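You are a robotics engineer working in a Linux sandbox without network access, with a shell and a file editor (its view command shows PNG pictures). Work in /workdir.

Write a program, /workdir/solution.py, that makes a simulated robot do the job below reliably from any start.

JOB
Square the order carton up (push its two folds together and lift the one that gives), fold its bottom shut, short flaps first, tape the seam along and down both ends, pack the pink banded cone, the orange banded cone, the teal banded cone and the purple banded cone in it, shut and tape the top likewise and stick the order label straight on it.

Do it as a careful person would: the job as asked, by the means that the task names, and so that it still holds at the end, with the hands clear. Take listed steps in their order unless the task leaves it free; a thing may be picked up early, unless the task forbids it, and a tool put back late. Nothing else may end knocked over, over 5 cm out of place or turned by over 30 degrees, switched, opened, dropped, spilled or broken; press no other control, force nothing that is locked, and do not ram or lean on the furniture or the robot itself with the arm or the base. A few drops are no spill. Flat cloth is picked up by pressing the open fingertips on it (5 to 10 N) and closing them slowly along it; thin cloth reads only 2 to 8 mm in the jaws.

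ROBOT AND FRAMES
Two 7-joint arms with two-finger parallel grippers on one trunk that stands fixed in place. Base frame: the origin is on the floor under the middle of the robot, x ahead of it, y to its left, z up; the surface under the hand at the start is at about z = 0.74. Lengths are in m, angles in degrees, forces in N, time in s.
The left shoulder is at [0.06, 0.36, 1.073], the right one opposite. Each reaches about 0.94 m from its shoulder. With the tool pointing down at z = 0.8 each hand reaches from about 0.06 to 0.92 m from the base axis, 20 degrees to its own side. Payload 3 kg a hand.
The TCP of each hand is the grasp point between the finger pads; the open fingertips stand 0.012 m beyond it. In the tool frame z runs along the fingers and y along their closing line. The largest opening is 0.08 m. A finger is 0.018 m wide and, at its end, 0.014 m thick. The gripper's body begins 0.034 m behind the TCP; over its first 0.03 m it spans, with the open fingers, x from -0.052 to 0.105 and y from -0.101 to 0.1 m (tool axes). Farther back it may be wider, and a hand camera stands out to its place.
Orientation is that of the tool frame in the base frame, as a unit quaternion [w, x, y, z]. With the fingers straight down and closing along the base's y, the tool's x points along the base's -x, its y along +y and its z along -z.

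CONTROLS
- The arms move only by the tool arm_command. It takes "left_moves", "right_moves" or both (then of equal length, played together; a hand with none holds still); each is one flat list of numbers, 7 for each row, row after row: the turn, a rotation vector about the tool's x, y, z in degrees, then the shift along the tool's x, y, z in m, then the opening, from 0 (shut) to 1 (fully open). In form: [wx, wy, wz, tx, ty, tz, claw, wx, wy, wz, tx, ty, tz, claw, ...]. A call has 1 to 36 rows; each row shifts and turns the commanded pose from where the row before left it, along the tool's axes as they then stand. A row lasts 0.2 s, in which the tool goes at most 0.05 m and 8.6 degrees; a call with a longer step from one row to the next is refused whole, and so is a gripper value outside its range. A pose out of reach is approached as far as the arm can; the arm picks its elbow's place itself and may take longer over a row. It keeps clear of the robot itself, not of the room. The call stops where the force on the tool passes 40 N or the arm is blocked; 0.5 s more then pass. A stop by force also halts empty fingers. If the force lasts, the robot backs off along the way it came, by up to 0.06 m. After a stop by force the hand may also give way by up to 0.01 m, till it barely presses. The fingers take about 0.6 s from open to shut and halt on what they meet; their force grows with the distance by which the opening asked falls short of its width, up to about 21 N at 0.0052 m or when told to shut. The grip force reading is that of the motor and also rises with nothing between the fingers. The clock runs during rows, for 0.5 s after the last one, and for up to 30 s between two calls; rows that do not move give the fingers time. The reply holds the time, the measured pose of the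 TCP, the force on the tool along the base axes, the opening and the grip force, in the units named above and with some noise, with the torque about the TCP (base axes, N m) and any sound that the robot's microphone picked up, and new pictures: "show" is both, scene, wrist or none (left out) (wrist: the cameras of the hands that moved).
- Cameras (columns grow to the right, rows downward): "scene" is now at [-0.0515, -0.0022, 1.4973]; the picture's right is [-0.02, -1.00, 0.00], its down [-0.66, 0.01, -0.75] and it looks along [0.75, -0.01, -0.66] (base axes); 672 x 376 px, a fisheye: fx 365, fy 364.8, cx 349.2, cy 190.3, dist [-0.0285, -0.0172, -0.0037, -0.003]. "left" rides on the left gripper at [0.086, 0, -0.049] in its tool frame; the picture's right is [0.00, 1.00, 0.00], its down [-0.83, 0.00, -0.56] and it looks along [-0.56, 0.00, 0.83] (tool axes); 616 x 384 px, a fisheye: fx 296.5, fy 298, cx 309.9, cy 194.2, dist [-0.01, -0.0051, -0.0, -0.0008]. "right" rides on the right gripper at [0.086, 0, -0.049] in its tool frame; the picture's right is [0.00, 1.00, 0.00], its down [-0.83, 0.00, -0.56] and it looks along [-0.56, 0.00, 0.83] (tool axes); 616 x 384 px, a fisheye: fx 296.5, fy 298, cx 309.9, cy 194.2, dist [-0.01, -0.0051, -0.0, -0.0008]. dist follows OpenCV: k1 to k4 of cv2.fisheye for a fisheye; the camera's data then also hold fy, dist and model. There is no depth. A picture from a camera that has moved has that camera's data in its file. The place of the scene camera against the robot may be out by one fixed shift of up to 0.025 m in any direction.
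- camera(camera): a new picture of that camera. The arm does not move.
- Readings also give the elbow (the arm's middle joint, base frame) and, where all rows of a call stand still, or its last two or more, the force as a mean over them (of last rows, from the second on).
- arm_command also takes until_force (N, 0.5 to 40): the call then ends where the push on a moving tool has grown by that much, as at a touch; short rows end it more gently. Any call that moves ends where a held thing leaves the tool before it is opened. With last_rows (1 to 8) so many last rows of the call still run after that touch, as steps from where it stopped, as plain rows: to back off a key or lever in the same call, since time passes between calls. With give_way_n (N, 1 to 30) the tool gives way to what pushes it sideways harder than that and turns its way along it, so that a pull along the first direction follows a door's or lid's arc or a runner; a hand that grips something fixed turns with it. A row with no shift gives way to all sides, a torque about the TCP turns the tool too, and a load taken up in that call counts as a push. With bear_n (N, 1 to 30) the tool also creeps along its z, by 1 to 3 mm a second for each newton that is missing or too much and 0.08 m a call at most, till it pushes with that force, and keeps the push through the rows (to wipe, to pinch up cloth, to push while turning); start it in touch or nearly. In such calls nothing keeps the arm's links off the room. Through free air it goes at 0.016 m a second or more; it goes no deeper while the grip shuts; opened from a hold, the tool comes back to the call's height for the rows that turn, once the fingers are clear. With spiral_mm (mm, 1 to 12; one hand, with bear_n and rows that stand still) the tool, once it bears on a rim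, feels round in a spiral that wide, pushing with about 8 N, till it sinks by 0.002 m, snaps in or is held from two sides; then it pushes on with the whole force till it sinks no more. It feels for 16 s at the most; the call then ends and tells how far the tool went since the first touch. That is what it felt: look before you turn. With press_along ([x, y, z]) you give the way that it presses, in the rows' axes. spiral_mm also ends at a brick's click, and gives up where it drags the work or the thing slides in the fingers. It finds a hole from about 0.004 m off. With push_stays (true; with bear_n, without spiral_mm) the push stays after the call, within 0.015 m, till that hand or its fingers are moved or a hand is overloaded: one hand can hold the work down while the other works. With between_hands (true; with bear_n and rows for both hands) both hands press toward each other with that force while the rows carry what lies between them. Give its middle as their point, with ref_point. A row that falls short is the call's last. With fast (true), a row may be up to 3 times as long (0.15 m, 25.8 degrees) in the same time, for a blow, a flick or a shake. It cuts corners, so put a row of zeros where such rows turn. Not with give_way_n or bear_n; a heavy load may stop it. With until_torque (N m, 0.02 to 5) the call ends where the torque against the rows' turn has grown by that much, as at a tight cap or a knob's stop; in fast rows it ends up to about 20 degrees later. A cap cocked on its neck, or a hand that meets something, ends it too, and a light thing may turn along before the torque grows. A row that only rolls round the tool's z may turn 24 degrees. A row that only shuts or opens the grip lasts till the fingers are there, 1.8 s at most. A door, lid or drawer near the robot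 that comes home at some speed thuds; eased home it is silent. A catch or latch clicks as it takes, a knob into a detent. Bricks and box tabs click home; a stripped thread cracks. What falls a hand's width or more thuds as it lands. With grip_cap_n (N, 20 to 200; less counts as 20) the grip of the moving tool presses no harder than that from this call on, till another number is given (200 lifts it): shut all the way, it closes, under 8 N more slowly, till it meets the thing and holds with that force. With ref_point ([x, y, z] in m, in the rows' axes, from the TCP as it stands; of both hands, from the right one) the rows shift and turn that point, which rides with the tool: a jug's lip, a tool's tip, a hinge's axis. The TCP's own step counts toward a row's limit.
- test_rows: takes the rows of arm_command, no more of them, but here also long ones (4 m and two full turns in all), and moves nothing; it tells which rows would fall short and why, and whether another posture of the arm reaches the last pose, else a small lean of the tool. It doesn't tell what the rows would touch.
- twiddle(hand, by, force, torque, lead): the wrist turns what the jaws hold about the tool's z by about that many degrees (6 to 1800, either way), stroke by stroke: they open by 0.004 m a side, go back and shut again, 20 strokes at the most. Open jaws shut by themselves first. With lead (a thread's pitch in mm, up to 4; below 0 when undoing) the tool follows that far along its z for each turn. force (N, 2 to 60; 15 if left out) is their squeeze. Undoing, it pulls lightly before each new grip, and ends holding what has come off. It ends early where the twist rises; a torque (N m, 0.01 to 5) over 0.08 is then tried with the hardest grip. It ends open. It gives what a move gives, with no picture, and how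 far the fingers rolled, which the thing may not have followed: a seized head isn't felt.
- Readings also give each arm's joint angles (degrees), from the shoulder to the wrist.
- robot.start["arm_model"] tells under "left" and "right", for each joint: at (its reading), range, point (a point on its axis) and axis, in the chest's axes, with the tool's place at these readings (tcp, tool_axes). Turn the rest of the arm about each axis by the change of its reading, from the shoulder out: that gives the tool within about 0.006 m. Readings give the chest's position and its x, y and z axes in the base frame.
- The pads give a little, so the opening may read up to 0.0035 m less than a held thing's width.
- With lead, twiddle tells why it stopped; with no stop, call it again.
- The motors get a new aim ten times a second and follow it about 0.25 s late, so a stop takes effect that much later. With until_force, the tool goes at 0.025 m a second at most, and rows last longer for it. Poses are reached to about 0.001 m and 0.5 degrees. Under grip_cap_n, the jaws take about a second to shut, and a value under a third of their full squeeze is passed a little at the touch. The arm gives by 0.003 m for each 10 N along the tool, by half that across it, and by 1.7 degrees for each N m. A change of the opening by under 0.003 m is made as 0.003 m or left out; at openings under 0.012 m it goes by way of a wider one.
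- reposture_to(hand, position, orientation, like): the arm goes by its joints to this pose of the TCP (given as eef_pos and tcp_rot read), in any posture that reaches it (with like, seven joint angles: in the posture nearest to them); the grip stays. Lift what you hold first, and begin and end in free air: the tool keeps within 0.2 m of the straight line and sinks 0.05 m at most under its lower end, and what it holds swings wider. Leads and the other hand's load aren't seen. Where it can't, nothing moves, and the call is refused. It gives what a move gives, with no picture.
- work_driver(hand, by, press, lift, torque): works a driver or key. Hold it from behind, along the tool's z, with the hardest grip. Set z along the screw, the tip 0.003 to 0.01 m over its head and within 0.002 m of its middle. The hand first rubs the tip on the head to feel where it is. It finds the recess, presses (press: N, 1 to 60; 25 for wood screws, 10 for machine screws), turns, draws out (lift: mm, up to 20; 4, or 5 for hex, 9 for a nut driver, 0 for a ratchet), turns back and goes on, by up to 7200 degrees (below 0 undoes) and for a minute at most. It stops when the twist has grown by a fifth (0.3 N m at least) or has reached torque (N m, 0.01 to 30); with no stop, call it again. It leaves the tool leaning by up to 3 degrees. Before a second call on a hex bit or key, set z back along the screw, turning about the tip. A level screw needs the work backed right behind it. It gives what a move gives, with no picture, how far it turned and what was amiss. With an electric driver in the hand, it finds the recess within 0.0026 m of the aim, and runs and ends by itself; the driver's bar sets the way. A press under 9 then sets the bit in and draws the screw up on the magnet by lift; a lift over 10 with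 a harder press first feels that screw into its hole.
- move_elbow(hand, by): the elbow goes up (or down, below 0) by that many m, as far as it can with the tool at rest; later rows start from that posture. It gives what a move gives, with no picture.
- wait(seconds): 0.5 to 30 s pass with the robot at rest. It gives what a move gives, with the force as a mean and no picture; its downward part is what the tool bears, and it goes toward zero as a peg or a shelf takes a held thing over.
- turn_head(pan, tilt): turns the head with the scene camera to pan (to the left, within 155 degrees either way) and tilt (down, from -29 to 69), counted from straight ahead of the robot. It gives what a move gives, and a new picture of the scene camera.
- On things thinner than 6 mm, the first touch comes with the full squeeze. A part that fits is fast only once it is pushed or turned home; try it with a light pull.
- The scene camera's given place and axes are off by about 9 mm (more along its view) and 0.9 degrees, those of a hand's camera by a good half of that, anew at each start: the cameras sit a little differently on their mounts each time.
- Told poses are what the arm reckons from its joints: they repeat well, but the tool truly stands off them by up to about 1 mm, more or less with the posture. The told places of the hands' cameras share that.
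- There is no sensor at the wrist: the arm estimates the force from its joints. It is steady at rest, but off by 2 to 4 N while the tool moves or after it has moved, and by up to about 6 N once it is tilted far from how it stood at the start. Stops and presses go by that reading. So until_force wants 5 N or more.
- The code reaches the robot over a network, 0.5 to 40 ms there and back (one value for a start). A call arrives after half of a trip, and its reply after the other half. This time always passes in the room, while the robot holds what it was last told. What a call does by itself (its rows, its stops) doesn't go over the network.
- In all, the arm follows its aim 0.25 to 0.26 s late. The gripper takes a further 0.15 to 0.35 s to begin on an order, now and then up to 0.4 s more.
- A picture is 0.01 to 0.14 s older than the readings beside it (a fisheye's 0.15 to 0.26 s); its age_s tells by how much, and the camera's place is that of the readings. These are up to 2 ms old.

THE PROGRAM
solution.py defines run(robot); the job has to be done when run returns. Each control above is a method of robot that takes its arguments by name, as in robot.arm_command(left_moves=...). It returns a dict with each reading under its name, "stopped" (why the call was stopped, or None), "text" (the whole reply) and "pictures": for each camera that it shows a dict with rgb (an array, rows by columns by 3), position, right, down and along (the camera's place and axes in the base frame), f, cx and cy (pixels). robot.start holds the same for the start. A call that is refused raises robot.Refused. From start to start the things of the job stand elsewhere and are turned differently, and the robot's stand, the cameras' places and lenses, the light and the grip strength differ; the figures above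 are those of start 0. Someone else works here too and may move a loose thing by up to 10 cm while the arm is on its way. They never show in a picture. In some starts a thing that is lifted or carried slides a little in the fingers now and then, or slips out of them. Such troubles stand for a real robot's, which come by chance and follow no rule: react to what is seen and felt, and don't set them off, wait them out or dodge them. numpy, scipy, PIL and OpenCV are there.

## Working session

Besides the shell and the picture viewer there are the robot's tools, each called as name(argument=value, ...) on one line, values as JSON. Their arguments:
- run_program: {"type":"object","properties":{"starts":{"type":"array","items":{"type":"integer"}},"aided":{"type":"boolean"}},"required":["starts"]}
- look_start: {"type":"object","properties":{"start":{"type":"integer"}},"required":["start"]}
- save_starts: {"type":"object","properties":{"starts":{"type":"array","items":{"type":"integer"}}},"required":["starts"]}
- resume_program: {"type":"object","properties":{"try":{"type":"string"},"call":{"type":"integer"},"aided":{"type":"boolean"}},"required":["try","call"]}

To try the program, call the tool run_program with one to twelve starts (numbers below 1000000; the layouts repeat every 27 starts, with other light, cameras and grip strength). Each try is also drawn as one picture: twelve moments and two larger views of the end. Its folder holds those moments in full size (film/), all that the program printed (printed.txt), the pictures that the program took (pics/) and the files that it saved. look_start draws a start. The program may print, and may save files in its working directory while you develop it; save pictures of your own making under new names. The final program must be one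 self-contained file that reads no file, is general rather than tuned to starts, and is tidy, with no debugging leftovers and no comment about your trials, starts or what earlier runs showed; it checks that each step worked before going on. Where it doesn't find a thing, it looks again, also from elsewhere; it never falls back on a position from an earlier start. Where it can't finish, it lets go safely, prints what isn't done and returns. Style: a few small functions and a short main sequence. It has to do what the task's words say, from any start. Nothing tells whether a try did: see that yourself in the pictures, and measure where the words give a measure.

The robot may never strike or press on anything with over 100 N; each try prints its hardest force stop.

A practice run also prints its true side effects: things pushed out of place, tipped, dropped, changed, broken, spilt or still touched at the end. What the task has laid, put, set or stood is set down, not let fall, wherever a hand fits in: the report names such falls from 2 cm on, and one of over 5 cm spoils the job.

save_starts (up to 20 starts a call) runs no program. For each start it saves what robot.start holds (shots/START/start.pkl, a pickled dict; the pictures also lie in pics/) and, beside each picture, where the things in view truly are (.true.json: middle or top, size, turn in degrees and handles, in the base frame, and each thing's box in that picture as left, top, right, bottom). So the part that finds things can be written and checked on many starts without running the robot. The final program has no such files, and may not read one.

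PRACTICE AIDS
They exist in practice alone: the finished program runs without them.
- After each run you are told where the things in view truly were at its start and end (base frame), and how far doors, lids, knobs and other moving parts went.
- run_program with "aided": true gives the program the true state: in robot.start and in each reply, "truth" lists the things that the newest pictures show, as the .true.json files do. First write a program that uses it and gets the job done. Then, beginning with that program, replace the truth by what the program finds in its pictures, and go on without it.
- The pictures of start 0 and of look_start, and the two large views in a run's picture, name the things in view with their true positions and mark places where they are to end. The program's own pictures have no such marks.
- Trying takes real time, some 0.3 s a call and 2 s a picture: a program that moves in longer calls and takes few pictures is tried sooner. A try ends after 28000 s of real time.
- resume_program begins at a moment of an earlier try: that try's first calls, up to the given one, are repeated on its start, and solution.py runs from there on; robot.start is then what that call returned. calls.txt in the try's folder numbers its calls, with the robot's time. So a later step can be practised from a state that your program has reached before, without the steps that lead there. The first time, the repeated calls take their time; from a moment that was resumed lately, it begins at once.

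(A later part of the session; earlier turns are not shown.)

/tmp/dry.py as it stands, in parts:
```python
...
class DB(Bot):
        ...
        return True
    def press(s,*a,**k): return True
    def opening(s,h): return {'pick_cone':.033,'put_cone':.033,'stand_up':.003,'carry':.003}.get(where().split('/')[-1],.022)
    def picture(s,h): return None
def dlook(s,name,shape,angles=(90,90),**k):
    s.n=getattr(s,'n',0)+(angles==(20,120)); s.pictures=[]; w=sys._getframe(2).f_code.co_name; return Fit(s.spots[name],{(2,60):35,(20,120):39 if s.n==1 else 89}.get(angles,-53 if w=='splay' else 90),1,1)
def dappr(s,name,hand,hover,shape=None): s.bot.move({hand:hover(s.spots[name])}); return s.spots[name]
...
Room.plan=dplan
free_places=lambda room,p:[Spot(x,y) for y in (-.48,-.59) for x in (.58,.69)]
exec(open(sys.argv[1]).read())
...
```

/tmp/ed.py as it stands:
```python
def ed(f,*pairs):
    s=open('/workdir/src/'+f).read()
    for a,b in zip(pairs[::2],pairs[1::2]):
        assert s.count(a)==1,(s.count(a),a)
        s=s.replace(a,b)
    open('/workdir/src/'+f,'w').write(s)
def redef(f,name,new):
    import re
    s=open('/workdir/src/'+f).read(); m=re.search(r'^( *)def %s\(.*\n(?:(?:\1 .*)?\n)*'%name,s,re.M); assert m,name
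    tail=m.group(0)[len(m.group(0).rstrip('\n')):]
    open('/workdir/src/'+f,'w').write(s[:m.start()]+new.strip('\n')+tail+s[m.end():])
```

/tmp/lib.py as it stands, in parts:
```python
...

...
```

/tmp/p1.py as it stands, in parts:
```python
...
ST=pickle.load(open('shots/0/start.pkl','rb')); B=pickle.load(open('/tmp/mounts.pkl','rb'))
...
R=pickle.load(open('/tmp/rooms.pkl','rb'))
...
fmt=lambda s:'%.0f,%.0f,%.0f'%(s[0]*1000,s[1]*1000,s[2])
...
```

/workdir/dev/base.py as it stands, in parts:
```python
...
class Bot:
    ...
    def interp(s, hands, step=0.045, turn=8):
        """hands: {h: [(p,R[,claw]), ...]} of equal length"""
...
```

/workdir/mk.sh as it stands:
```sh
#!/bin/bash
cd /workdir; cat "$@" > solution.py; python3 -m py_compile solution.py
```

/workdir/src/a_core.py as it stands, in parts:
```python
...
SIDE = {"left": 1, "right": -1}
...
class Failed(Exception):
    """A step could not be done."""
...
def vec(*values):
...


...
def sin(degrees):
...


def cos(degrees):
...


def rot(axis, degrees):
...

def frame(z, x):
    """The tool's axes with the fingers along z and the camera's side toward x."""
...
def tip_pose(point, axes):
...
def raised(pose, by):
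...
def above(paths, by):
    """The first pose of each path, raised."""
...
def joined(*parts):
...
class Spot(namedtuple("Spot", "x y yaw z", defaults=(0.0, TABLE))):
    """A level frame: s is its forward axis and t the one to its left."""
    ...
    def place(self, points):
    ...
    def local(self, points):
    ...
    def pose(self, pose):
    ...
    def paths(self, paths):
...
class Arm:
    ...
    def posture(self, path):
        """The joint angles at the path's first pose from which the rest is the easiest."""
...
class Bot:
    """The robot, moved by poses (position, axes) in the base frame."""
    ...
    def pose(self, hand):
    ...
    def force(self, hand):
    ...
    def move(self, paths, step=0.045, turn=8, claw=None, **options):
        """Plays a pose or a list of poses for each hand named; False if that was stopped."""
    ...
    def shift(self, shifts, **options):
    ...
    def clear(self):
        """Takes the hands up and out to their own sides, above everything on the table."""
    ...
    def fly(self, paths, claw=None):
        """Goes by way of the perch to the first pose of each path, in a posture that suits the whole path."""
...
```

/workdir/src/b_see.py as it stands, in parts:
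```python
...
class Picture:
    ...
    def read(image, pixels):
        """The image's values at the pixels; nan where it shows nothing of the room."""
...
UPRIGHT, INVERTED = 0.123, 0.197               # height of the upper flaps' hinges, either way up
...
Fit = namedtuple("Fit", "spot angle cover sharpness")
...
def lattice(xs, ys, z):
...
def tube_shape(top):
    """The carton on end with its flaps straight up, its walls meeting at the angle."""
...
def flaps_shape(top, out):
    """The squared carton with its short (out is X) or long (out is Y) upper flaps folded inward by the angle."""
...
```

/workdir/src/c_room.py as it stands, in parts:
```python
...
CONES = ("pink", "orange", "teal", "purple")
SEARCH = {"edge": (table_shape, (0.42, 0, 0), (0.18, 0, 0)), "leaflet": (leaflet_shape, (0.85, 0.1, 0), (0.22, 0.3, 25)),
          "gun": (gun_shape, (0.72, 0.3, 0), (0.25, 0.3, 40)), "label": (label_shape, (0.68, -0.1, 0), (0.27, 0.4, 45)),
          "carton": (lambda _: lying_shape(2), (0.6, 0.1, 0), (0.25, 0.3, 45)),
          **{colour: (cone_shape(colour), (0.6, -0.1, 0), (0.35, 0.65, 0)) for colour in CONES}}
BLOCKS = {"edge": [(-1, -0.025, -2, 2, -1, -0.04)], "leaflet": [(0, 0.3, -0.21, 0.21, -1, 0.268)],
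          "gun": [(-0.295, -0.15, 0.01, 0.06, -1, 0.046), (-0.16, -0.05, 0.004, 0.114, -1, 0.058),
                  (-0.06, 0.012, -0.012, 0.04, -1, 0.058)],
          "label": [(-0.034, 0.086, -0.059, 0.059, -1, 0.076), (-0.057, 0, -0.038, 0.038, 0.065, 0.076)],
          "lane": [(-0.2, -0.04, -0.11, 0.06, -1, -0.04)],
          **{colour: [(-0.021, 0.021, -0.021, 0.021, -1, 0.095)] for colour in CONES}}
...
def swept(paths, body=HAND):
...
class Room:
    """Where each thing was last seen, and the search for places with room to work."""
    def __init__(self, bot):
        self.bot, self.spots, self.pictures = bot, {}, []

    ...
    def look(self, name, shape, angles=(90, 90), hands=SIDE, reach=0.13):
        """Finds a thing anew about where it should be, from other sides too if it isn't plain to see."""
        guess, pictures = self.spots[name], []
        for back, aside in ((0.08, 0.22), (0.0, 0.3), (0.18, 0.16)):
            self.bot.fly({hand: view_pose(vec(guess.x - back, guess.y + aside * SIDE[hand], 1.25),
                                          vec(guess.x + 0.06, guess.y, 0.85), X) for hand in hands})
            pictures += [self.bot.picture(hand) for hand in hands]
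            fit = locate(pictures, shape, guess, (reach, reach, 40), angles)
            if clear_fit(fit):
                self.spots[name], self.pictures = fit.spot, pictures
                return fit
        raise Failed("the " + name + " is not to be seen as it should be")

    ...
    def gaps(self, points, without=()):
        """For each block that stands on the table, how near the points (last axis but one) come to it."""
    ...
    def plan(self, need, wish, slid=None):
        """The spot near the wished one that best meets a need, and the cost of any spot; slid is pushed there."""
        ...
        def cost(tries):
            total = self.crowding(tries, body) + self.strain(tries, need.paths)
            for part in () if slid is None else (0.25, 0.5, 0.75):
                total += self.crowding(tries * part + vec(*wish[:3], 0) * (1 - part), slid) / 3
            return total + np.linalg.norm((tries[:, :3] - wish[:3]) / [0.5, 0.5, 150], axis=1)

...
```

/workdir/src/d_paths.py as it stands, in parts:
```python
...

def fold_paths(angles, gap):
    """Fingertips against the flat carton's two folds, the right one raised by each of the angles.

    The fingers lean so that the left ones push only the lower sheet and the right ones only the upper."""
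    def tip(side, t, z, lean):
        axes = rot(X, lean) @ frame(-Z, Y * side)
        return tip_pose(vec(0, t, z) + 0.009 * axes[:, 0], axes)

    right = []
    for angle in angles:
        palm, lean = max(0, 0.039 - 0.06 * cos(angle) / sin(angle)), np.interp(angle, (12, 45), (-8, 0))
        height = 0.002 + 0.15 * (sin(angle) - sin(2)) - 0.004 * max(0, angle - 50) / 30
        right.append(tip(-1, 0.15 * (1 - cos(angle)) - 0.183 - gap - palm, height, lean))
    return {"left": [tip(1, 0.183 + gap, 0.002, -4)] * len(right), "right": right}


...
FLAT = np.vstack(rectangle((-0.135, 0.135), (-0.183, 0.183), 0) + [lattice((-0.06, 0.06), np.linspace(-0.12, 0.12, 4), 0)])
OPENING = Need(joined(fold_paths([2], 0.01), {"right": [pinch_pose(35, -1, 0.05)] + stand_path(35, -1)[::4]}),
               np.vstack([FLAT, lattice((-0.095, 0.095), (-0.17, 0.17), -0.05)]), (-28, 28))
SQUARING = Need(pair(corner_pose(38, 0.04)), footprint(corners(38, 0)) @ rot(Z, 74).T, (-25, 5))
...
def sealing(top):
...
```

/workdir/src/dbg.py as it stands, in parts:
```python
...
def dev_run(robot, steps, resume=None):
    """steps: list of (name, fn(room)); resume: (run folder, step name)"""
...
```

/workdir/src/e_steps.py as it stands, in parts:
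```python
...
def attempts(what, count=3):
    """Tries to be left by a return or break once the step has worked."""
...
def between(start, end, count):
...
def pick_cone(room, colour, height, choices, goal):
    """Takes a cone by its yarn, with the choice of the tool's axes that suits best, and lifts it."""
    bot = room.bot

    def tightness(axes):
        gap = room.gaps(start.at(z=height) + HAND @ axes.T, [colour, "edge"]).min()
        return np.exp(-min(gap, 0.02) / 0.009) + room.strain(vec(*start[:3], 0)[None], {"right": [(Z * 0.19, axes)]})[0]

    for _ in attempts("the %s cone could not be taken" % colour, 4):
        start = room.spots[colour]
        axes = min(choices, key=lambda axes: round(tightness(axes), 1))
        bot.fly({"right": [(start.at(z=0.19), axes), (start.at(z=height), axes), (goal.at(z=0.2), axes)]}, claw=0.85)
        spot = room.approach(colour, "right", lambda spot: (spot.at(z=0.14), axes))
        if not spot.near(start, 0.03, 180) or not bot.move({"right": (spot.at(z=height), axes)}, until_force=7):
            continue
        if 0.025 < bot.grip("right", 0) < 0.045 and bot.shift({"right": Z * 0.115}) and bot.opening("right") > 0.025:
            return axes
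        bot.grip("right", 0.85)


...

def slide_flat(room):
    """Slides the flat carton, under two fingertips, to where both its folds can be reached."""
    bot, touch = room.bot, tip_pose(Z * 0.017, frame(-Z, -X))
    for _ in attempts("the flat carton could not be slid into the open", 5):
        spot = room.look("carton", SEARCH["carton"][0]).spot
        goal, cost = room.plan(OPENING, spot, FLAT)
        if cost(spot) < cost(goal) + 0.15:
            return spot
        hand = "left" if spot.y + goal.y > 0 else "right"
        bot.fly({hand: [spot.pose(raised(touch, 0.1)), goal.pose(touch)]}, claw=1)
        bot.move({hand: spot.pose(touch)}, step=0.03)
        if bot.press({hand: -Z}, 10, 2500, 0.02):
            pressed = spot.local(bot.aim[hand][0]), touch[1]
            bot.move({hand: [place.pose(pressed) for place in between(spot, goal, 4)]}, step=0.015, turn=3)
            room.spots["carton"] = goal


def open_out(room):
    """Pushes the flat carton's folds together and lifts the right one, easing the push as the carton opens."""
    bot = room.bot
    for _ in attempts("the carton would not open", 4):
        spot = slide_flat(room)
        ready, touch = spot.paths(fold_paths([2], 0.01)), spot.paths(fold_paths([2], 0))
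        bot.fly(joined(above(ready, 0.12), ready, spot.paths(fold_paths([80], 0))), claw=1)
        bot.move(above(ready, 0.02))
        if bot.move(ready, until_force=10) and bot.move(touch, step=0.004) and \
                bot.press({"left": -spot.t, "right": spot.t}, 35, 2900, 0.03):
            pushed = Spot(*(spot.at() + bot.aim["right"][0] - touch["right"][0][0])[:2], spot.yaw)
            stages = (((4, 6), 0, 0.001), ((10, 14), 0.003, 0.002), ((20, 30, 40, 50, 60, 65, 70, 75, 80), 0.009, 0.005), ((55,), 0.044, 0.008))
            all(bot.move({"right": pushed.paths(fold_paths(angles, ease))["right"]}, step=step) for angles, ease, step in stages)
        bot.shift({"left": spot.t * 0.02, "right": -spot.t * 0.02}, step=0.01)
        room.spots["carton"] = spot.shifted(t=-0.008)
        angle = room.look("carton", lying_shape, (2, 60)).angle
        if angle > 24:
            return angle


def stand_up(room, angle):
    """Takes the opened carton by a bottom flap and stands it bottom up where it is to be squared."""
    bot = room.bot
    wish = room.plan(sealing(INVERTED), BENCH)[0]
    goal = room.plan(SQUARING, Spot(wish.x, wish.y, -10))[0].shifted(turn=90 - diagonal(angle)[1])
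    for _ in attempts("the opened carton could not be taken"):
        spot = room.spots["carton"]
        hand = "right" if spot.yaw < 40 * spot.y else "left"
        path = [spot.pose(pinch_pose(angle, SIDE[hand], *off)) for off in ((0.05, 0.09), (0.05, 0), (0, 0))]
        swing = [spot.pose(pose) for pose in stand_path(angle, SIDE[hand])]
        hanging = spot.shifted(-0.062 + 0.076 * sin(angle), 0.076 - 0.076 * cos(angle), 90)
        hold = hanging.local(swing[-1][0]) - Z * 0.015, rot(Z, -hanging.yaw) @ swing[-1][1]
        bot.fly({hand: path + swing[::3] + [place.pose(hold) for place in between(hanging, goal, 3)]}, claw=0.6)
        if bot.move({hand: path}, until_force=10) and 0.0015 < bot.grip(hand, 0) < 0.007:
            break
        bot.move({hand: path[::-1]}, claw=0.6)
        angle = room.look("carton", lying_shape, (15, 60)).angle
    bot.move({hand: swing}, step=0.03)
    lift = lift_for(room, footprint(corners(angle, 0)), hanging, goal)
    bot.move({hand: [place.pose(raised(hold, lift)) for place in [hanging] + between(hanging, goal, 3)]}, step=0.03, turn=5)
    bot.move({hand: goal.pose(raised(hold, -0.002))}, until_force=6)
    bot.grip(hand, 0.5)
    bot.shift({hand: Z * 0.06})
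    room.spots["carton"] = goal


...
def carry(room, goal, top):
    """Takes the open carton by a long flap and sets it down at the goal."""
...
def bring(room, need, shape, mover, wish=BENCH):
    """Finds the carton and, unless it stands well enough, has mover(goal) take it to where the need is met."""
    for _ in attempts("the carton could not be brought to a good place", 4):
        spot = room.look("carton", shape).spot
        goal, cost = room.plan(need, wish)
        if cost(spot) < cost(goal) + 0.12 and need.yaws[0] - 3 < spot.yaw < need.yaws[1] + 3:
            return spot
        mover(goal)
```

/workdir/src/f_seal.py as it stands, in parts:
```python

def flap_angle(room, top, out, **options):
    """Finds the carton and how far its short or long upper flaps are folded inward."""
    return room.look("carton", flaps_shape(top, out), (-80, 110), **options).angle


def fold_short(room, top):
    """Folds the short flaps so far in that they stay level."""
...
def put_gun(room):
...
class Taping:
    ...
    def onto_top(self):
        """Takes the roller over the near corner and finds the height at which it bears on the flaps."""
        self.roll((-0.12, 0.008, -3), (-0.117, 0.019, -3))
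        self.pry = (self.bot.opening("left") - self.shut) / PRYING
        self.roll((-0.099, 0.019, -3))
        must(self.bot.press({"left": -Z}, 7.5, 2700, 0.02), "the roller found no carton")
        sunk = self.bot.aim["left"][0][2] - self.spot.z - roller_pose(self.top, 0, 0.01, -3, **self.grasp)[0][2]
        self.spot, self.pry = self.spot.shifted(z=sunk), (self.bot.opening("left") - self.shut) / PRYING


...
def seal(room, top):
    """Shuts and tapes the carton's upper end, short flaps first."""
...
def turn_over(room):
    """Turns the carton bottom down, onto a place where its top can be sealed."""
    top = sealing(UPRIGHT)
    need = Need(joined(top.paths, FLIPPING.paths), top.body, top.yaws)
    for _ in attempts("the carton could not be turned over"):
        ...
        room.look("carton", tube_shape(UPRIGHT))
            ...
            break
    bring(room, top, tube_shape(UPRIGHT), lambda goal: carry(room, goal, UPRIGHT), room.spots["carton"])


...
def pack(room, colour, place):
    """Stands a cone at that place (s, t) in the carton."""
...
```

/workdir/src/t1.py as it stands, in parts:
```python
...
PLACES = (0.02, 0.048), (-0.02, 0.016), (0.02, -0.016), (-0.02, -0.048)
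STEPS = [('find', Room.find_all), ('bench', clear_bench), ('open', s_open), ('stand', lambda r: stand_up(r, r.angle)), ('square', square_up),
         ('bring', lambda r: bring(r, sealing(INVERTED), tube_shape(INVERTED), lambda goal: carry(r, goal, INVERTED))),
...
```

```bash
cd /workdir; cat > /tmp/e1.py <<'EOF'
exec(open('/tmp/ed.py').read())
redef('d_paths.py','fold_paths','''
def fold_paths(angle, gap):
    """Fingertips against the folds of the lying carton that is opened by the angle.

    The fingers lean so that the left ones push only the lower sheet and the right ones only the upper."""
    def tip(side, t, z, lean):
        axes = rot(X, lean) @ frame(-Z, Y)
        return [tip_pose(vec(0, side * (t + gap), z) + 0.009 * side * axes[:, 0], axes)]

    palm = max(0, 0.039 - 0.06 * cos(angle) / sin(angle))
    height = 0.002 + 0.15 * sin(angle) - 0.009 * max(0, angle - 30) / 50
    return {"left": tip(1, 0.183, -0.001, -4),
            "right": tip(-1, 0.033 + 0.15 * cos(angle) + 0.008 * sin(angle) + palm, height, np.interp(angle, (12, 45), (-8, 0)))}
''')
ed('d_paths.py','fold_paths([2], 0.01)','fold_paths(2, 0.01)')
EOF
python3 /tmp/e1.py; cat /tmp/p1.py | cut -c1-220; cat > /tmp/x1.py <<'EOF'
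__name__='x'; exec(open('/tmp/p1.py').read())
class Rob: start=ST
bot=Bot(Rob)
for k in range(27):
    room=Room(bot); room.spots={n:Spot(*v) for n,v in R[str(k)].items() if n not in CONES}
    s=room.spots['carton']; out=[]
    for it in range(4):
        g,c=room.plan(OPENING,s,FLAT)
        if c(s)<c(g)+.15: break
        s=g; out.append('%s(%.1f)'%(fmt(g),c(g)))
    P=s.paths(fold_paths(2,.01)); gs=[]
    names=[n for n,bl in BLOCKS.items() if n in room.spots for b in bl]
    for h in SIDE:
        G=room.gaps(swept({h:P[h]})); G[0]=1; q=vec(*bot.arms[h].posture(P[h]+s.paths(fold_paths(80,0))[h])); gs.append('%s:%s %.0f q7=%.0f'%(h[0],names[G.argmin()],G.min()*1e3,q[6]))
    print(k,*out,'c%.1f'%c(s),*gs)
print(bot.arms['right'].limits)
EOF
python3 /tmp/x1.py
```

```text
exec(open('/tmp/lib.py').read())
ST=pickle.load(open('shots/0/start.pkl','rb')); B=pickle.load(open('/tmp/mounts.pkl','rb'))
if not os.path.exists('/tmp/rooms.pkl'):
    R={}
    for d in sorted(B):
        b=Fake(); b.__dict__=B[d]; P=[loadp(f,b) for f in sorted(glob.glob(d+'/p0*.pkl'))]
        R[d[14:]]={n:tuple(locate(P,*s).spot) for n,s in SEARCH.items()}
    pickle.dump(R,open('/tmp/rooms.pkl','wb'))
R=pickle.load(open('/tmp/rooms.pkl','rb'))
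b=Fake(); b.arms={h:Arm(ST,h) for h in SIDE}
def ik(paths):
    o=''
    for h,path in paths.items():
        q=vec(*b.arms[h].posture(path)); E=0; m=99
        for p in path:
            q,e=b.arms[h].inverse(p,q); E=max(E,e); m=min(m,(q-b.arms[h].limits[:,0]).min(),(b.arms[h].limits[:,1]-q).min())
        o+=' %s e%.0f m%.0f'%(h[0],E*1000,m)
    return o
fmt=lambda s:'%.0f,%.0f,%.0f'%(s[0]*1000,s[1]*1000,s[2])
if __name__=='__main__':
  for n,S in R.items():
    room=Room(b); room.spots={k:Spot(*v) for k,v in S.items()}; print(n,*[k+' '+fmt(room.spots[k]) for k in ('edge','leaflet','gun','label','carton')])
    def do(name,needs,wish,turn=25):
        t=time.time(); s,c=room.plan(*needs,wish,turn); g=room.gaps(s.place(np.vstack([needs[1],swept(needs[0])])),CONES)
        print('    %-6s'%name,fmt(s),'cost %.2f'%c,np.round(g*1000).astype(int),'%.0fs'%(time.time()-t)); return s
    o=do('open',OPEN_NEEDS,room.spots['carton'],60); w=do('sealB',seal_needs(INVERTED),(.56,.06,12),12); do('square',SQUARE_NEEDS,(w.x,w.y,-10),20)
    f=do('flip',FLIP_NEEDS,w,20); do('sealT',seal_needs(UPRIGHT),(f.x,f.y,12),12)
0 552,56,-28(0.7) c0.4 l:gun 24 q7=-109 r:label 67 q7=-199
1 495,138,4(3.3) 544,97,-28(2.6) c1.7 l:gun 3 q7=-115 r:label 53 q7=-196
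2 501,146,-9(1.3) 510,56,-28(0.4) c0.2 l:gun 37 q7=-108 r:label 82 q7=-195
3 542,140,-1(1.5) 562,60,-4(0.3) c0.1 l:gun 22 q7=-82 r:label 54 q7=115
4 530,-19,-6(1.3) 531,-119,-12(0.3) c0.2 l:gun 37 q7=-76 r:label 63 q7=112
5 559,3,-20(0.3) c0.1 l:gun 37 q7=-94 r:label 60 q7=-205
6 534,-10,-11(0.4) c0.1 l:gun 42 q7=-89 r:label 91 q7=115
7 600,-82,-1(0.4) c0.2 l:gun 22 q7=-73 r:label 38 q7=107
8 562,33,-3(0.6) c0.1 l:gun 22 q7=-78 r:label 85 q7=115
9 552,-48,-6(0.8) c0.4 l:gun 22 q7=-80 r:label 41 q7=115
10 499,160,26(5.4) 431,117,-28(5.7) 445,100,-28(3.8) c4.0 l:gun 9 q7=-104 r:label 54 q7=-189
11 525,-100,-10(0.7) c0.3 l:gun 33 q7=-73 r:label 47 q7=113
12 442,64,-28(4.6) 448,11,-28(0.9) c0.9 l:gun 26 q7=-97 r:label 98 q7=-191
13 455,165,-28(2.1) 470,128,-28(0.3) c0.2 l:gun 28 q7=-108 r:label 79 q7=-190
14 588,127,-0(1.6) 589,35,-0(0.4) c0.2 l:gun 35 q7=-81 r:label 41 q7=115
15 511,73,-7(3.3) c3.3 l:gun -3 q7=-83 r:label 7 q7=115
16 552,40,0(0.7) c0.2 l:gun 18 q7=-73 r:label 55 q7=115
17 561,58,-23(0.3) c0.1 l:gun 37 q7=-102 r:label 61 q7=-205
18 449,104,-28(1.5) c1.0 l:gun 20 q7=-105 r:label 88 q7=-187
19 596,87,2(1.3) c1.0 l:gun 5 q7=-79 r:label 16 q7=115
20 509,151,-4(1.5) c1.4 l:gun 5 q7=-87 r:label 17 q7=-205
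21 512,152,-6(1.5) 516,58,-12(0.8) c0.6 l:gun 30 q7=-88 r:label 62 q7=-205
22 516,51,-11(1.7) c1.2 l:gun 5 q7=-87 r:label 23 q7=-205
23 460,68,-28(0.9) c0.2 l:gun 32 q7=-103 r:label 75 q7=-191
24 574,32,-28(0.4) c0.0 l:gun 41 q7=-105 r:label 73 q7=-202
25 525,55,1(0.9) c0.4 l:gun 21 q7=-72 r:label 40 q7=115
26 c0.4 l:gun 49 q7=-114 r:label 89 q7=-193
[[-160.  160.]
 [ -95.   95.]
 [-160.  160.]
 [  10.  170.]
 [-160.  160.]
 [ -29.  175.]
 [-205.  115.]]
```

```bash
cd /workdir; cat > /tmp/e1.py <<'EOF'
exec(open('/tmp/ed.py').read())
ed('d_paths.py','''frame(-Z, Y)
        return [tip_pose(vec(0, side * (t + gap), z) + 0.009 * side * axes[:, 0], axes)]''','''frame(-Z, Y * side)
        return [tip_pose(vec(0, side * (t + gap), z) + 0.009 * axes[:, 0], axes)]''',
 'lattice((-0.095, 0.095), (-0.17, 0.17), -0.05)]), (-28, 28))','lattice((-0.09, 0.09), (-0.07, 0.17), -0.05)]), (-48, 28))')
EOF
python3 /tmp/e1.py; python3 /tmp/x1.py | head -27
```

```text
0 524,62,-37(0.4) c0.0 l:gun 41 q7=-119 r:label 127 q7=-14
1 494,113,-44(2.5) 514,82,-42(0.2) c0.1 l:gun 41 q7=-124 r:label 125 q7=-5
2 469,91,-40(0.6) c0.1 l:gun 33 q7=-116 r:label 167 q7=-3
3 549,46,-48(1.0) c0.2 l:gun 84 q7=-123 r:label 207 q7=-4
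4 530,-19,-6(1.3) 524,-102,-29(0.3) c0.1 l:gun 41 q7=-97 r:label 130 q7=-28
5 561,24,-38(0.2) c0.0 l:gun 41 q7=-113 r:label 119 q7=-16
6 525,-8,-14(0.4) c0.1 l:gun 41 q7=-85 r:label 109 q7=-39
7 601,-82,-3(0.3) c0.2 l:gun 22 q7=-70 r:label 44 q7=-66
8 608,33,-39(0.4) c0.1 l:gun 37 q7=-118 r:label 163 q7=-14
9 580,-5,-44(0.3) c0.1 l:gun 35 q7=-119 r:label 147 q7=-15
10 508,161,14(4.8) 380,116,-47(3.6) 454,99,-45(0.5) c0.4 l:gun 39 q7=-121 r:label 104 q7=6
11 524,-100,-27(0.5) c0.1 l:gun 46 q7=-94 r:label 105 q7=-30
12 403,74,-48(1.4) c0.2 l:gun 26 q7=-124 r:label 201 q7=10
13 436,156,-35(1.5) c0.3 l:gun 17 q7=-123 r:label 143 q7=-2
14 583,126,-2(1.5) 601,31,-9(0.3) c0.1 l:gun 38 q7=-87 r:label 53 q7=-50
15 501,42,-48(1.8) 515,26,-48(0.2) c0.1 l:gun 38 q7=-120 r:label 101 q7=-3
16 562,32,-48(0.7) c0.1 l:gun 70 q7=-125 r:label 207 q7=-6
17 526,62,-28(0.3) c0.0 l:gun 42 q7=-110 r:label 112 q7=-23
18 417,109,-43(0.5) c0.1 l:gun 56 q7=-117 r:label 170 q7=7
19 614,47,-41(1.1) c0.2 l:gun 31 q7=-121 r:label 132 q7=-11
20 507,101,-42(1.0) c0.2 l:gun 24 q7=-124 r:label 122 q7=-4
21 512,152,-6(1.5) 517,83,-31(0.3) c0.1 l:gun 35 q7=-110 r:label 122 q7=-18
22 516,15,-48(1.5) c0.2 l:gun 16 q7=-119 r:label 132 q7=-4
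23 424,84,-44(0.4) c0.0 l:gun 47 q7=-117 r:label 168 q7=6
24 559,35,-31(0.4) c0.0 l:gun 43 q7=-109 r:label 90 q7=-24
25 510,66,-47(0.9) c0.1 l:gun 48 q7=-126 r:label 214 q7=-1
26 458,116,-36(0.2) c0.1 l:gun 51 q7=-120 r:label 147 q7=-4
```

```bash
cd /workdir; cat > /tmp/e1.py <<'EOF'
exec(open('/tmp/ed.py').read())
redef('a_core.py','press','''
    def press(self, ways, force, stiffness, reach):
        """Moves the hands along their ways till they push with that force; False if nothing resists within reach."""
        def push():
            return np.mean([-self.force(hand) @ way for hand, way in ways.items()])

        free, gone = push(), 0
        while push() - free < force - 1.5:
            step = (force - push() + free) / stiffness
            gone += step
            if gone > reach or not self.shift({hand: way * step for hand, way in ways.items()}, step=0.004):
                return False
        return True
''')
ed('f_seal.py','7.5, 2700, 0.02','7.9, 2850, 0.022')
ed('d_paths.py','(-48, 28))','(-50, 28))','joined(fold_paths(2, 0.01)','joined(fold_paths(2, 0.01)','tip(1, 0.183, -0.001, -4)','tip(1, 0.183, -0.001, -6)')
ed('c_room.py','''            return total + np.linalg.norm(''','''            total += 0.3 * ((tries[:, 2] - np.mean(need.yaws)) / np.ptp(need.yaws) * 2) ** 4
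            return total + np.linalg.norm(''')
redef('e_steps.py','slide_flat','''
def slide_flat(room):
    """Slides the flat carton, under two fingertips, to where both its folds can be reached."""
    bot, touch = room.bot, tip_pose(Z * 0.017, frame(-Z, -Y))
    for attempt in range(6):
        spot = room.look("carton", SEARCH["carton"][0]).spot
        goal, cost = room.plan(OPENING, spot, FLAT)
        if cost(spot) < cost(goal) + 0.15 + 0.05 * attempt ** 2:
            return
        hand = "left" if spot.y + goal.y > 0 else "right"
        touch = touch[0], frame(-Z, Y * SIDE[hand])
        bot.fly({hand: [spot.pose(raised(touch, 0.1)), goal.pose(touch)]}, claw=1)
        bot.move({hand: spot.pose(touch)}, step=0.03)
        if bot.press({hand: -Z}, 10, 2500, 0.02):
            pressed = spot.local(bot.aim[hand][0]), touch[1]
            bot.move({hand: [place.pose(pressed) for place in between(spot, goal, 4)]}, step=0.015, turn=3)
            room.spots["carton"] = goal
    raise Failed("the flat carton could not be slid into the open")
'''.replace('''    bot, touch = room.bot, tip_pose(Z * 0.017, frame(-Z, -Y))
''','''    bot = room.bot
''').replace('touch = touch[0], frame(-Z, Y * SIDE[hand])','touch = tip_pose(Z * 0.017, frame(-Z, Y * SIDE[hand]))'))
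redef('e_steps.py','open_out','''
def open_out(room):
    """Pushes the flat carton's folds together and lifts the right one, easing the push as the carton opens."""
    bot, angle = room.bot, 2
    for attempt in attempts("the carton would not open", 5):
        if angle < 8:
            slide_flat(room)
        spot = room.spots["carton"]
        ready, touch = spot.paths(fold_paths(angle, 0.01)), spot.paths(fold_paths(angle, 0))
        bot.fly(joined(above(ready, 0.12), ready, spot.paths(fold_paths(85, 0))), claw=1)
        bot.move(above(ready, 0.02))
        if bot.move(ready, step=0.005) and bot.move(touch, step=0.004) and \\
                bot.press({"left": -spot.t, "right": spot.t}, np.interp(angle, (4, 15), (28 + attempt, 12)), 2900, 0.03):
            pressed = (bot.aim["right"][0] - touch["right"][0][0]) @ spot.t
            arc = [spot.paths(fold_paths(a, np.interp(a, (8, 25), (0, 0.008)) - pressed))
                   for a in angle + (86 - angle) * np.linspace(0, 1, 25) ** 1.5]
            if bot.move(joined(*arc[:9]), step=0.002) and bot.move(joined(*arc[9:]), step=0.005):
                bot.move(spot.paths(fold_paths(55, 0.012)), step=0.008)
        bot.shift({"left": spot.t * 0.02, "right": -spot.t * 0.02}, step=0.01)
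        angle = room.look("carton", lying_shape, (2, 60)).angle
        if angle > 24:
            return angle
''')
ed('e_steps.py',''' + 0.12 and need.yaws[0] - 3 < spot.yaw < need.yaws[1] + 3:''',''' + 0.15:''')
s=open('/workdir/src/t1.py').read()
s=s.replace("('square', square_up),","('square', square_up), ('short', lambda r: fold_short(r, INVERTED)),")
open('/workdir/src/t1.py','w').write(s)
EOF
python3 /tmp/e1.py; cat /tmp/t_dry.py; cat /tmp/map.py | cut -c1-200 | head
```

```text
taped=lambda *a:True
gun_slip=lambda b:Spot(0,0,1)
def s_find(room): room.first = room.find_all()
def s_open(room): room.angle = open_out(room)
PLACES = (0.02, 0.048), (-0.02, 0.016), (0.02, -0.016), (-0.02, -0.048)
STEPS = [('find', s_find), ('bench', lambda r: clear_bench(r, r.first)), ('open', s_open), ('stand', lambda r: stand_up(r, r.angle)), ('square', square_up),
         ('bring', lambda r: bring(r, sealing(INVERTED), tube_shape(INVERTED), lambda goal: carry(r, goal, INVERTED))),
         ('bottom', lambda r: seal(r, INVERTED, 0, 0)), ('flip', turn_over), ('splay', splay), ('pack', lambda r: [pack(r, c, p) for c, p in zip(CONES, PLACES)]),
         ('top', lambda r: seal(r, UPRIGHT, -25, -53)), ('label', stick_label), ('end', lambda r: r.bot.clear())]
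def run(robot): dev_run(robot, STEPS)
def room_map(S,name,extra=()):
    im=np.full((230,300,3),255,np.uint8); px=lambda p:np.int32(np.c_[(0.6-p[:,1])*300,(0.97-p[:,0])*300])
    for n,bl in BLOCKS.items():
        for s0,s1,t0,t1,top,sl in bl: cv2.fillPoly(im,[px(Spot(*S[n]).place([[s0,t0,0],[s1,t0,0],[s1,t1,0],[s0,t1,0]]))],{'edge':(220,220,220),'gun':(0,0,220),'label':(60,60,60),'leaflet':(150,200,200
    for spot,(a,b),c in [(Spot(*S['carton']),(.135,.183),(180,220,255))]+list(extra): cv2.polylines(im,[px(spot.place([[a,b,0],[-a,b,0],[-a,-b,0],[a,-b,0]]))],True,c,1,cv2.LINE_AA)
    cv2.circle(im,tuple(px(np.array([[.55,0]]))[0].tolist()),2,(0,0,0),-1); cv2.putText(im,name,(3,15),0,.5,(0,0,0)); return cv2.copyMakeBorder(im,1,1,1,1,0)
```

```bash
cd /workdir; cat > /tmp/e1.py <<'EOF'
exec(open('/tmp/ed.py').read())
ed('c_room.py','self.bot, self.spots, self.pictures = bot, {}, []','self.bot, self.spots, self.pictures, self.angle = bot, {}, [], 0',
 'self.spots[name], self.pictures = fit.spot, pictures','self.spots[name], self.pictures, self.angle = fit.spot, pictures, fit.angle')
ed('e_steps.py','np.interp(a, (8, 25), (0, 0.008)) - pressed','np.interp(a - angle, (6, 23), (-pressed, -0.007))',
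 '''        if angle > 24:
            return angle''','''        if angle > 24:
            return''','def stand_up(room, angle):','def stand_up(room):','''is to be squared."""
    bot = room.bot''','''is to be squared."""
    bot, angle = room.bot, room.angle''')
open('/workdir/src/g_main.py','w').write('''

# ---------------------------------------------------------------- the job

def begin_bottom(room):
    """The short flaps keep the carton square while it is taken to where it can be taped."""
    fold_short(room, INVERTED)
    bring(room, sealing(INVERTED), flaps_shape(INVERTED, Y), lambda goal: carry(room, goal, INVERTED))


def pack_all(room):
    for colour, place in zip(CONES, PLACES):
        pack(room, colour, place)


def let_go(room):
    """Lays the gun down if it is in the hand, opens both hands and takes them up."""
    bot = room.bot
    bot.pinning = None
    with suppress(Failed):
        if bot.claw["left"] == 0 and bot.opening("left") > 0.018:
            put_gun(room)
    bot.shift(dict.fromkeys(SIDE, 0 * Z), claw=0.6)
    bot.clear()


STEPS = (("find the things", Room.find_all),
         ("stand the cones aside", clear_bench),
         ("open the carton out", open_out),
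         ("stand it up", stand_up),
         ("square it", square_up),
         ("fold the short bottom flaps", begin_bottom),
         ("shut and tape the bottom", lambda room: seal(room, INVERTED)),
         ("turn the carton over", turn_over),
         ("open its top wide", splay),
         ("pack the cones", pack_all),
         ("shut and tape the top", lambda room: seal(room, UPRIGHT)),
         ("stick the label on", stick_label))


def run(robot):
    room = Room(Bot(robot))
    for number, (_, step) in enumerate(STEPS):
        try:
            step(room)
        except (Failed, robot.Refused) as trouble:
            print("Stopped: %s. Not done: %s." % (trouble, ", ".join(name for name, _ in STEPS[number:])))
            break
    let_go(room)
''')
ed('f_seal.py','def flap_angle','''PLACES = (0.02, 0.048), (-0.02, 0.016), (0.02, -0.016), (-0.02, -0.048)    # of the cones in the carton


def flap_angle''')
ed('e_steps.py','room.look("carton", shape).spot\n        goal, cost = room.plan(need, wish)','room.look("carton", shape, (-10, 90)).spot\n        goal, cost = room.plan(need, wish)')
ed('f_seal.py','bring(room, top, tube_shape(UPRIGHT),','bring(room, top, flaps_shape(UPRIGHT, Y),')
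open('/workdir/src/t1.py','w').write('''KEYS = 'find bench open stand square short bottom flip splay pack top label'.split()
STEPS = [(k, f) for k, (_, f) in zip(KEYS, STEPS)] + [('end', let_go)]
def run(robot): dev_run(robot, STEPS)
''')
s=open('/tmp/dry.py').read()
s=s.replace("return Fit(s.spots[name],{(2,60):35,(20,120):39 if s.n==1 else 89}.get(angles,-53 if w=='splay' else 90),1,1)",
 """w2=sys._getframe(1).f_code.co_name; s.k=getattr(s,'k',0)+(w=='fold_short'); top=sys._getframe(1).f_locals.get('top')
    s.angle={(2,60):35,(20,120):30 if s.n==1 else 89}.get(angles,{'splay':-53,'fold_short':(0 if top==INVERTED else -25) if s.k in(1,4) else 90,'seal':0 if top==INVERTED else -53}.get(w,90)); return Fit(s.spots[name],s.angle,1,1)""")
s=s.replace("free_places=lambda room,p:","tape_on_top=lambda room,top:sys._getframe(1).f_code.co_name=='seal'\ngun_slip=lambda b:dict(slide=0,droop=14)\nfree_places=lambda room:")
s=s.replace("def press(s,*a,**k): return True","def press(s,*a,**k): return True\n    heard=property(lambda s:'rip snap',lambda s,v:0)")
s=s.replace("'carry':.003}","'carry':.003,'let_go':0}")
open('/tmp/dry.py','w').write(s)
EOF
python3 /tmp/e1.py; time bash /tmp/dry.sh src/t1.py
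```

```text
0 521,49,-33(0.4) 521,49,-33(0.1) 551,75,11(0.2) 551,75,-10(0.0) 553,75,-25(0.0) 500,0,1(0.5) 516,22,5(0.1) 502,11,-0(0.2) 
1 496,114,-44(2.7) 514,77,-40(0.3) 514,77,-40(0.2) 548,54,13(0.2) 548,54,-10(0.0) 550,55,-25(0.0) 495,-0,0(0.7) 528,48,6(0.2) 509,120,7(0.4) 
      turn_over/transport r gap:label 2; bring/transport r gap:label -4
2 468,84,-38(0.7) 474,69,-36(0.1) 546,60,10(0.2) 546,60,-10(0.0) 545,60,-25(0.0) 467,-34,3(0.4) 482,-22,8(0.1) 474,88,10(0.3) 
      turn_over/transport r gap:label 3; seal/fold_short l gap:label 3
3 550,63,-44(1.2) 568,52,-35(0.2) 560,60,10(0.2) 560,60,-10(0.0) 584,61,-25(0.1) 559,71,10(0.2) 562,74,11(0.2) 570,124,12(0.2) 
4 531,-21,-6(1.6) 519,-118,-22(0.3) 519,-119,-22(0.1) 527,5,9(0.2) 527,5,-10(0.0) 540,5,-25(0.1) 511,-18,12(0.4) 520,-9,12(0.2) 519,-45,12(0.2) 
5 554,2,-30(0.3) 554,2,-30(0.1) 545,64,9(0.1) 545,64,-10(0.0) 551,64,-25(0.0) 519,-18,10(0.5) 528,0,12(0.2) 537,83,10(0.4) 
6 526,-11,-14(0.4) 526,-12,-14(0.1) 551,66,11(0.1) 551,66,-10(0.0) 552,66,-25(0.0) 519,-19,12(0.3) 520,-18,12(0.1) 522,-10,11(0.2) 
7 610,-117,-12(0.4) 610,-117,-12(0.1) 604,123,16(1.4) 603,26,-13(0.2) 636,26,-24(0.1) 606,48,20(1.9) 606,99,16(1.0) 624,52,2(0.3) 
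      turn_over/transport l gap:gun -7; fly/clear<splay l reach 566; fly/clear<pack/put_cone l reach 567; bring/transport l gap:gun -1
8 573,19,-29(0.5) 573,19,-29(0.1) 566,67,11(0.2) 566,66,-10(0.0) 586,66,-25(0.1) 565,77,14(0.3) 568,85,13(0.2) 568,77,15(0.1) 
9 564,-31,-33(0.4) 566,-33,-33(0.1) 563,49,9(0.3) 563,49,-10(0.0) 588,49,-25(0.1) 555,19,13(0.7) 569,102,13(0.3) 570,85,2(0.3) 
      bring/transport l gap:gun -1
10 507,166,13(5.1) 381,115,-47(3.7) 453,100,-40(0.7) 452,101,-40(0.6) 492,51,-1(0.6) 490,59,-10(0.0) 500,73,-25(0.1) 470,198,-4(3.0) 492,32,14(0.9) 462,144,-6(0.8) 
      turn_over/transport r gap:label -4; turn_over/transport l gap:gun -1; seal/fold_long r gap:label -5; bring/transport r gap:label -31
11 524,-103,-26(0.6) 524,-103,-26(0.1) 538,22,12(0.2) 538,22,-10(0.0) 547,22,-25(0.0) 511,-25,13(0.6) 525,-3,12(0.2) 526,-20,6(0.2) 
      take_label/fly r reach 105; take_label/dappr r reach 100; stick_label/take_label r reach 101
12 404,74,-48(1.7) 414,43,-43(0.4) 425,-104,5(0.5) 425,-104,-10(0.0) 486,-17,-23(0.3) 422,-63,5(0.6) 425,-64,6(0.4) 426,72,9(0.5) 
      pick_cone/fly r reach 43; pick_cone/dappr r reach 66; clear_bench/pick_cone r reach 66; clear_bench/put_cone r reach 40; seal/fold_short l gap:label 3
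13 436,156,-35(1.6) 444,124,-37(0.2) 433,-73,5(0.5) 433,-73,-10(0.0) 450,-178,-23(0.3) 415,-88,5(0.6) 425,157,12(0.6) 
      fold_short/fly r reach 35; begin_bottom/fold_short r reach 104; splay r reach 37; seal/fold_short r reach 41; seal/fold_short l gap:label 3
14 582,124,-1(1.8) 601,27,-9(0.3) 601,27,-9(0.1) 611,114,16(0.7) 611,114,-10(0.0) 636,112,-24(0.1) 604,106,14(1.7) 608,128,16(0.7) 620,125,5(0.3) 
      fly/clear<stand_up r reach 35; turn_over/transport l gap:gun -0
15 504,47,-50(2.0) 512,18,-46(0.4) 513,18,-46(0.4) 521,69,1(0.3) 521,69,-10(0.0) 540,69,-25(0.1) 496,38,-3(1.5) 501,-3,1(0.4) 512,72,-6(0.7) 
      turn_over/transport l gap:gun -0; bring/transport r gap:label -4
16 543,40,-7(0.7) 560,-6,-11(0.2) 566,66,11(0.2) 566,66,-10(0.0) 588,66,-25(0.1) 562,44,15(0.4) 566,54,14(0.3) 567,36,15(0.2) 
      open_out l gap:gun 4
17 537,53,-25(0.3) 537,53,-25(0.0) 546,64,9(0.1) 546,64,-10(0.0) 549,64,-25(0.0) 514,17,5(0.3) 514,17,5(0.1) 513,74,13(0.3) 
18 422,117,-41(0.6) 423,117,-41(0.2) 428,-83,5(0.5) 428,-83,-10(0.0) 447,-188,-23(0.3) 412,-148,-0(0.9) 412,-148,-0(0.8) 424,163,-1(0.9) 
      fold_short/fly r reach 97; begin_bottom/fold_short r reach 120; splay r reach 122; seal/fold_short r reach 125
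19 610,47,-37(1.1) 620,34,-33(0.2) 609,95,15(0.9) 609,95,-10(0.0) 639,93,-23(0.1) 597,74,11(1.9) 616,152,19(0.9) 620,142,1(0.4) 
      fly/clear<stand_up r reach 529; fly/clear<pack/put_cone r reach 31; bring/transport l gap:gun 2
20 507,99,-41(1.2) 509,83,-34(0.3) 544,58,9(0.2) 544,58,-10(0.0) 547,59,-25(0.0) 520,130,1(0.9) 529,88,3(0.2) 513,121,1(0.2) 
      turn_over/transport r gap:label 1; turn_over/transport l gap:gun -0
21 513,152,-6(1.8) 518,79,-30(0.4) 518,79,-30(0.1) 551,64,11(0.2) 551,63,-10(0.0) 553,65,-25(0.0) 504,10,2(0.4) 505,11,2(0.2) 523,128,6(0.4) 
22 523,18,-50(1.7) 515,-26,-35(0.3) 515,-26,-35(0.2) 530,45,6(0.2) 530,45,-10(0.0) 543,46,-25(0.1) 506,35,0(0.8) 512,38,2(0.2) 511,26,-2(0.3) 
      turn_over/transport l gap:gun -0
23 434,81,-38(0.5) 434,81,-38(0.2) 431,-52,12(0.5) 431,-53,-10(0.0) 477,7,-23(0.2) 420,-58,11(0.5) 441,-29,16(0.4) 421,121,8(0.5) 
      splay r reach 18; seal/fold_short r reach 23; seal/fold_short l gap:label 3
24 543,20,-24(0.4) 543,20,-24(0.0) 547,64,10(0.1) 548,64,-10(0.0) 550,64,-25(0.0) 540,61,11(0.1) 542,57,10(0.1) 522,109,10(0.2) 
25 525,59,0(0.9) 525,9,-15(0.2) 546,58,9(0.1) 546,58,-10(0.0) 549,58,-25(0.0) 515,-3,8(0.3) 518,1,9(0.1) 517,-5,6(0.1) 
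      open_out l gap:gun 4
26 458,107,-34(0.2) 458,107,-34(0.1) 460,-49,5(0.4) 460,-49,-10(0.0) 456,-132,-23(0.2) 433,-100,8(0.3) 433,-101,8(0.2) 427,141,18(0.7) 
      begin_bottom/fold_short r reach 42; splay r reach 63; fold_short/fly r reach 47; seal/fold_short r reach 67; seal/fold_short l gap:label 3
real	2m6.359s
user	3m52.667s
sys	0m8.880s
```

```bash
cd /workdir; ./mk.sh src/[a-z]_*.py src/dbg.py src/t1.py
```

```text
(no output)
```

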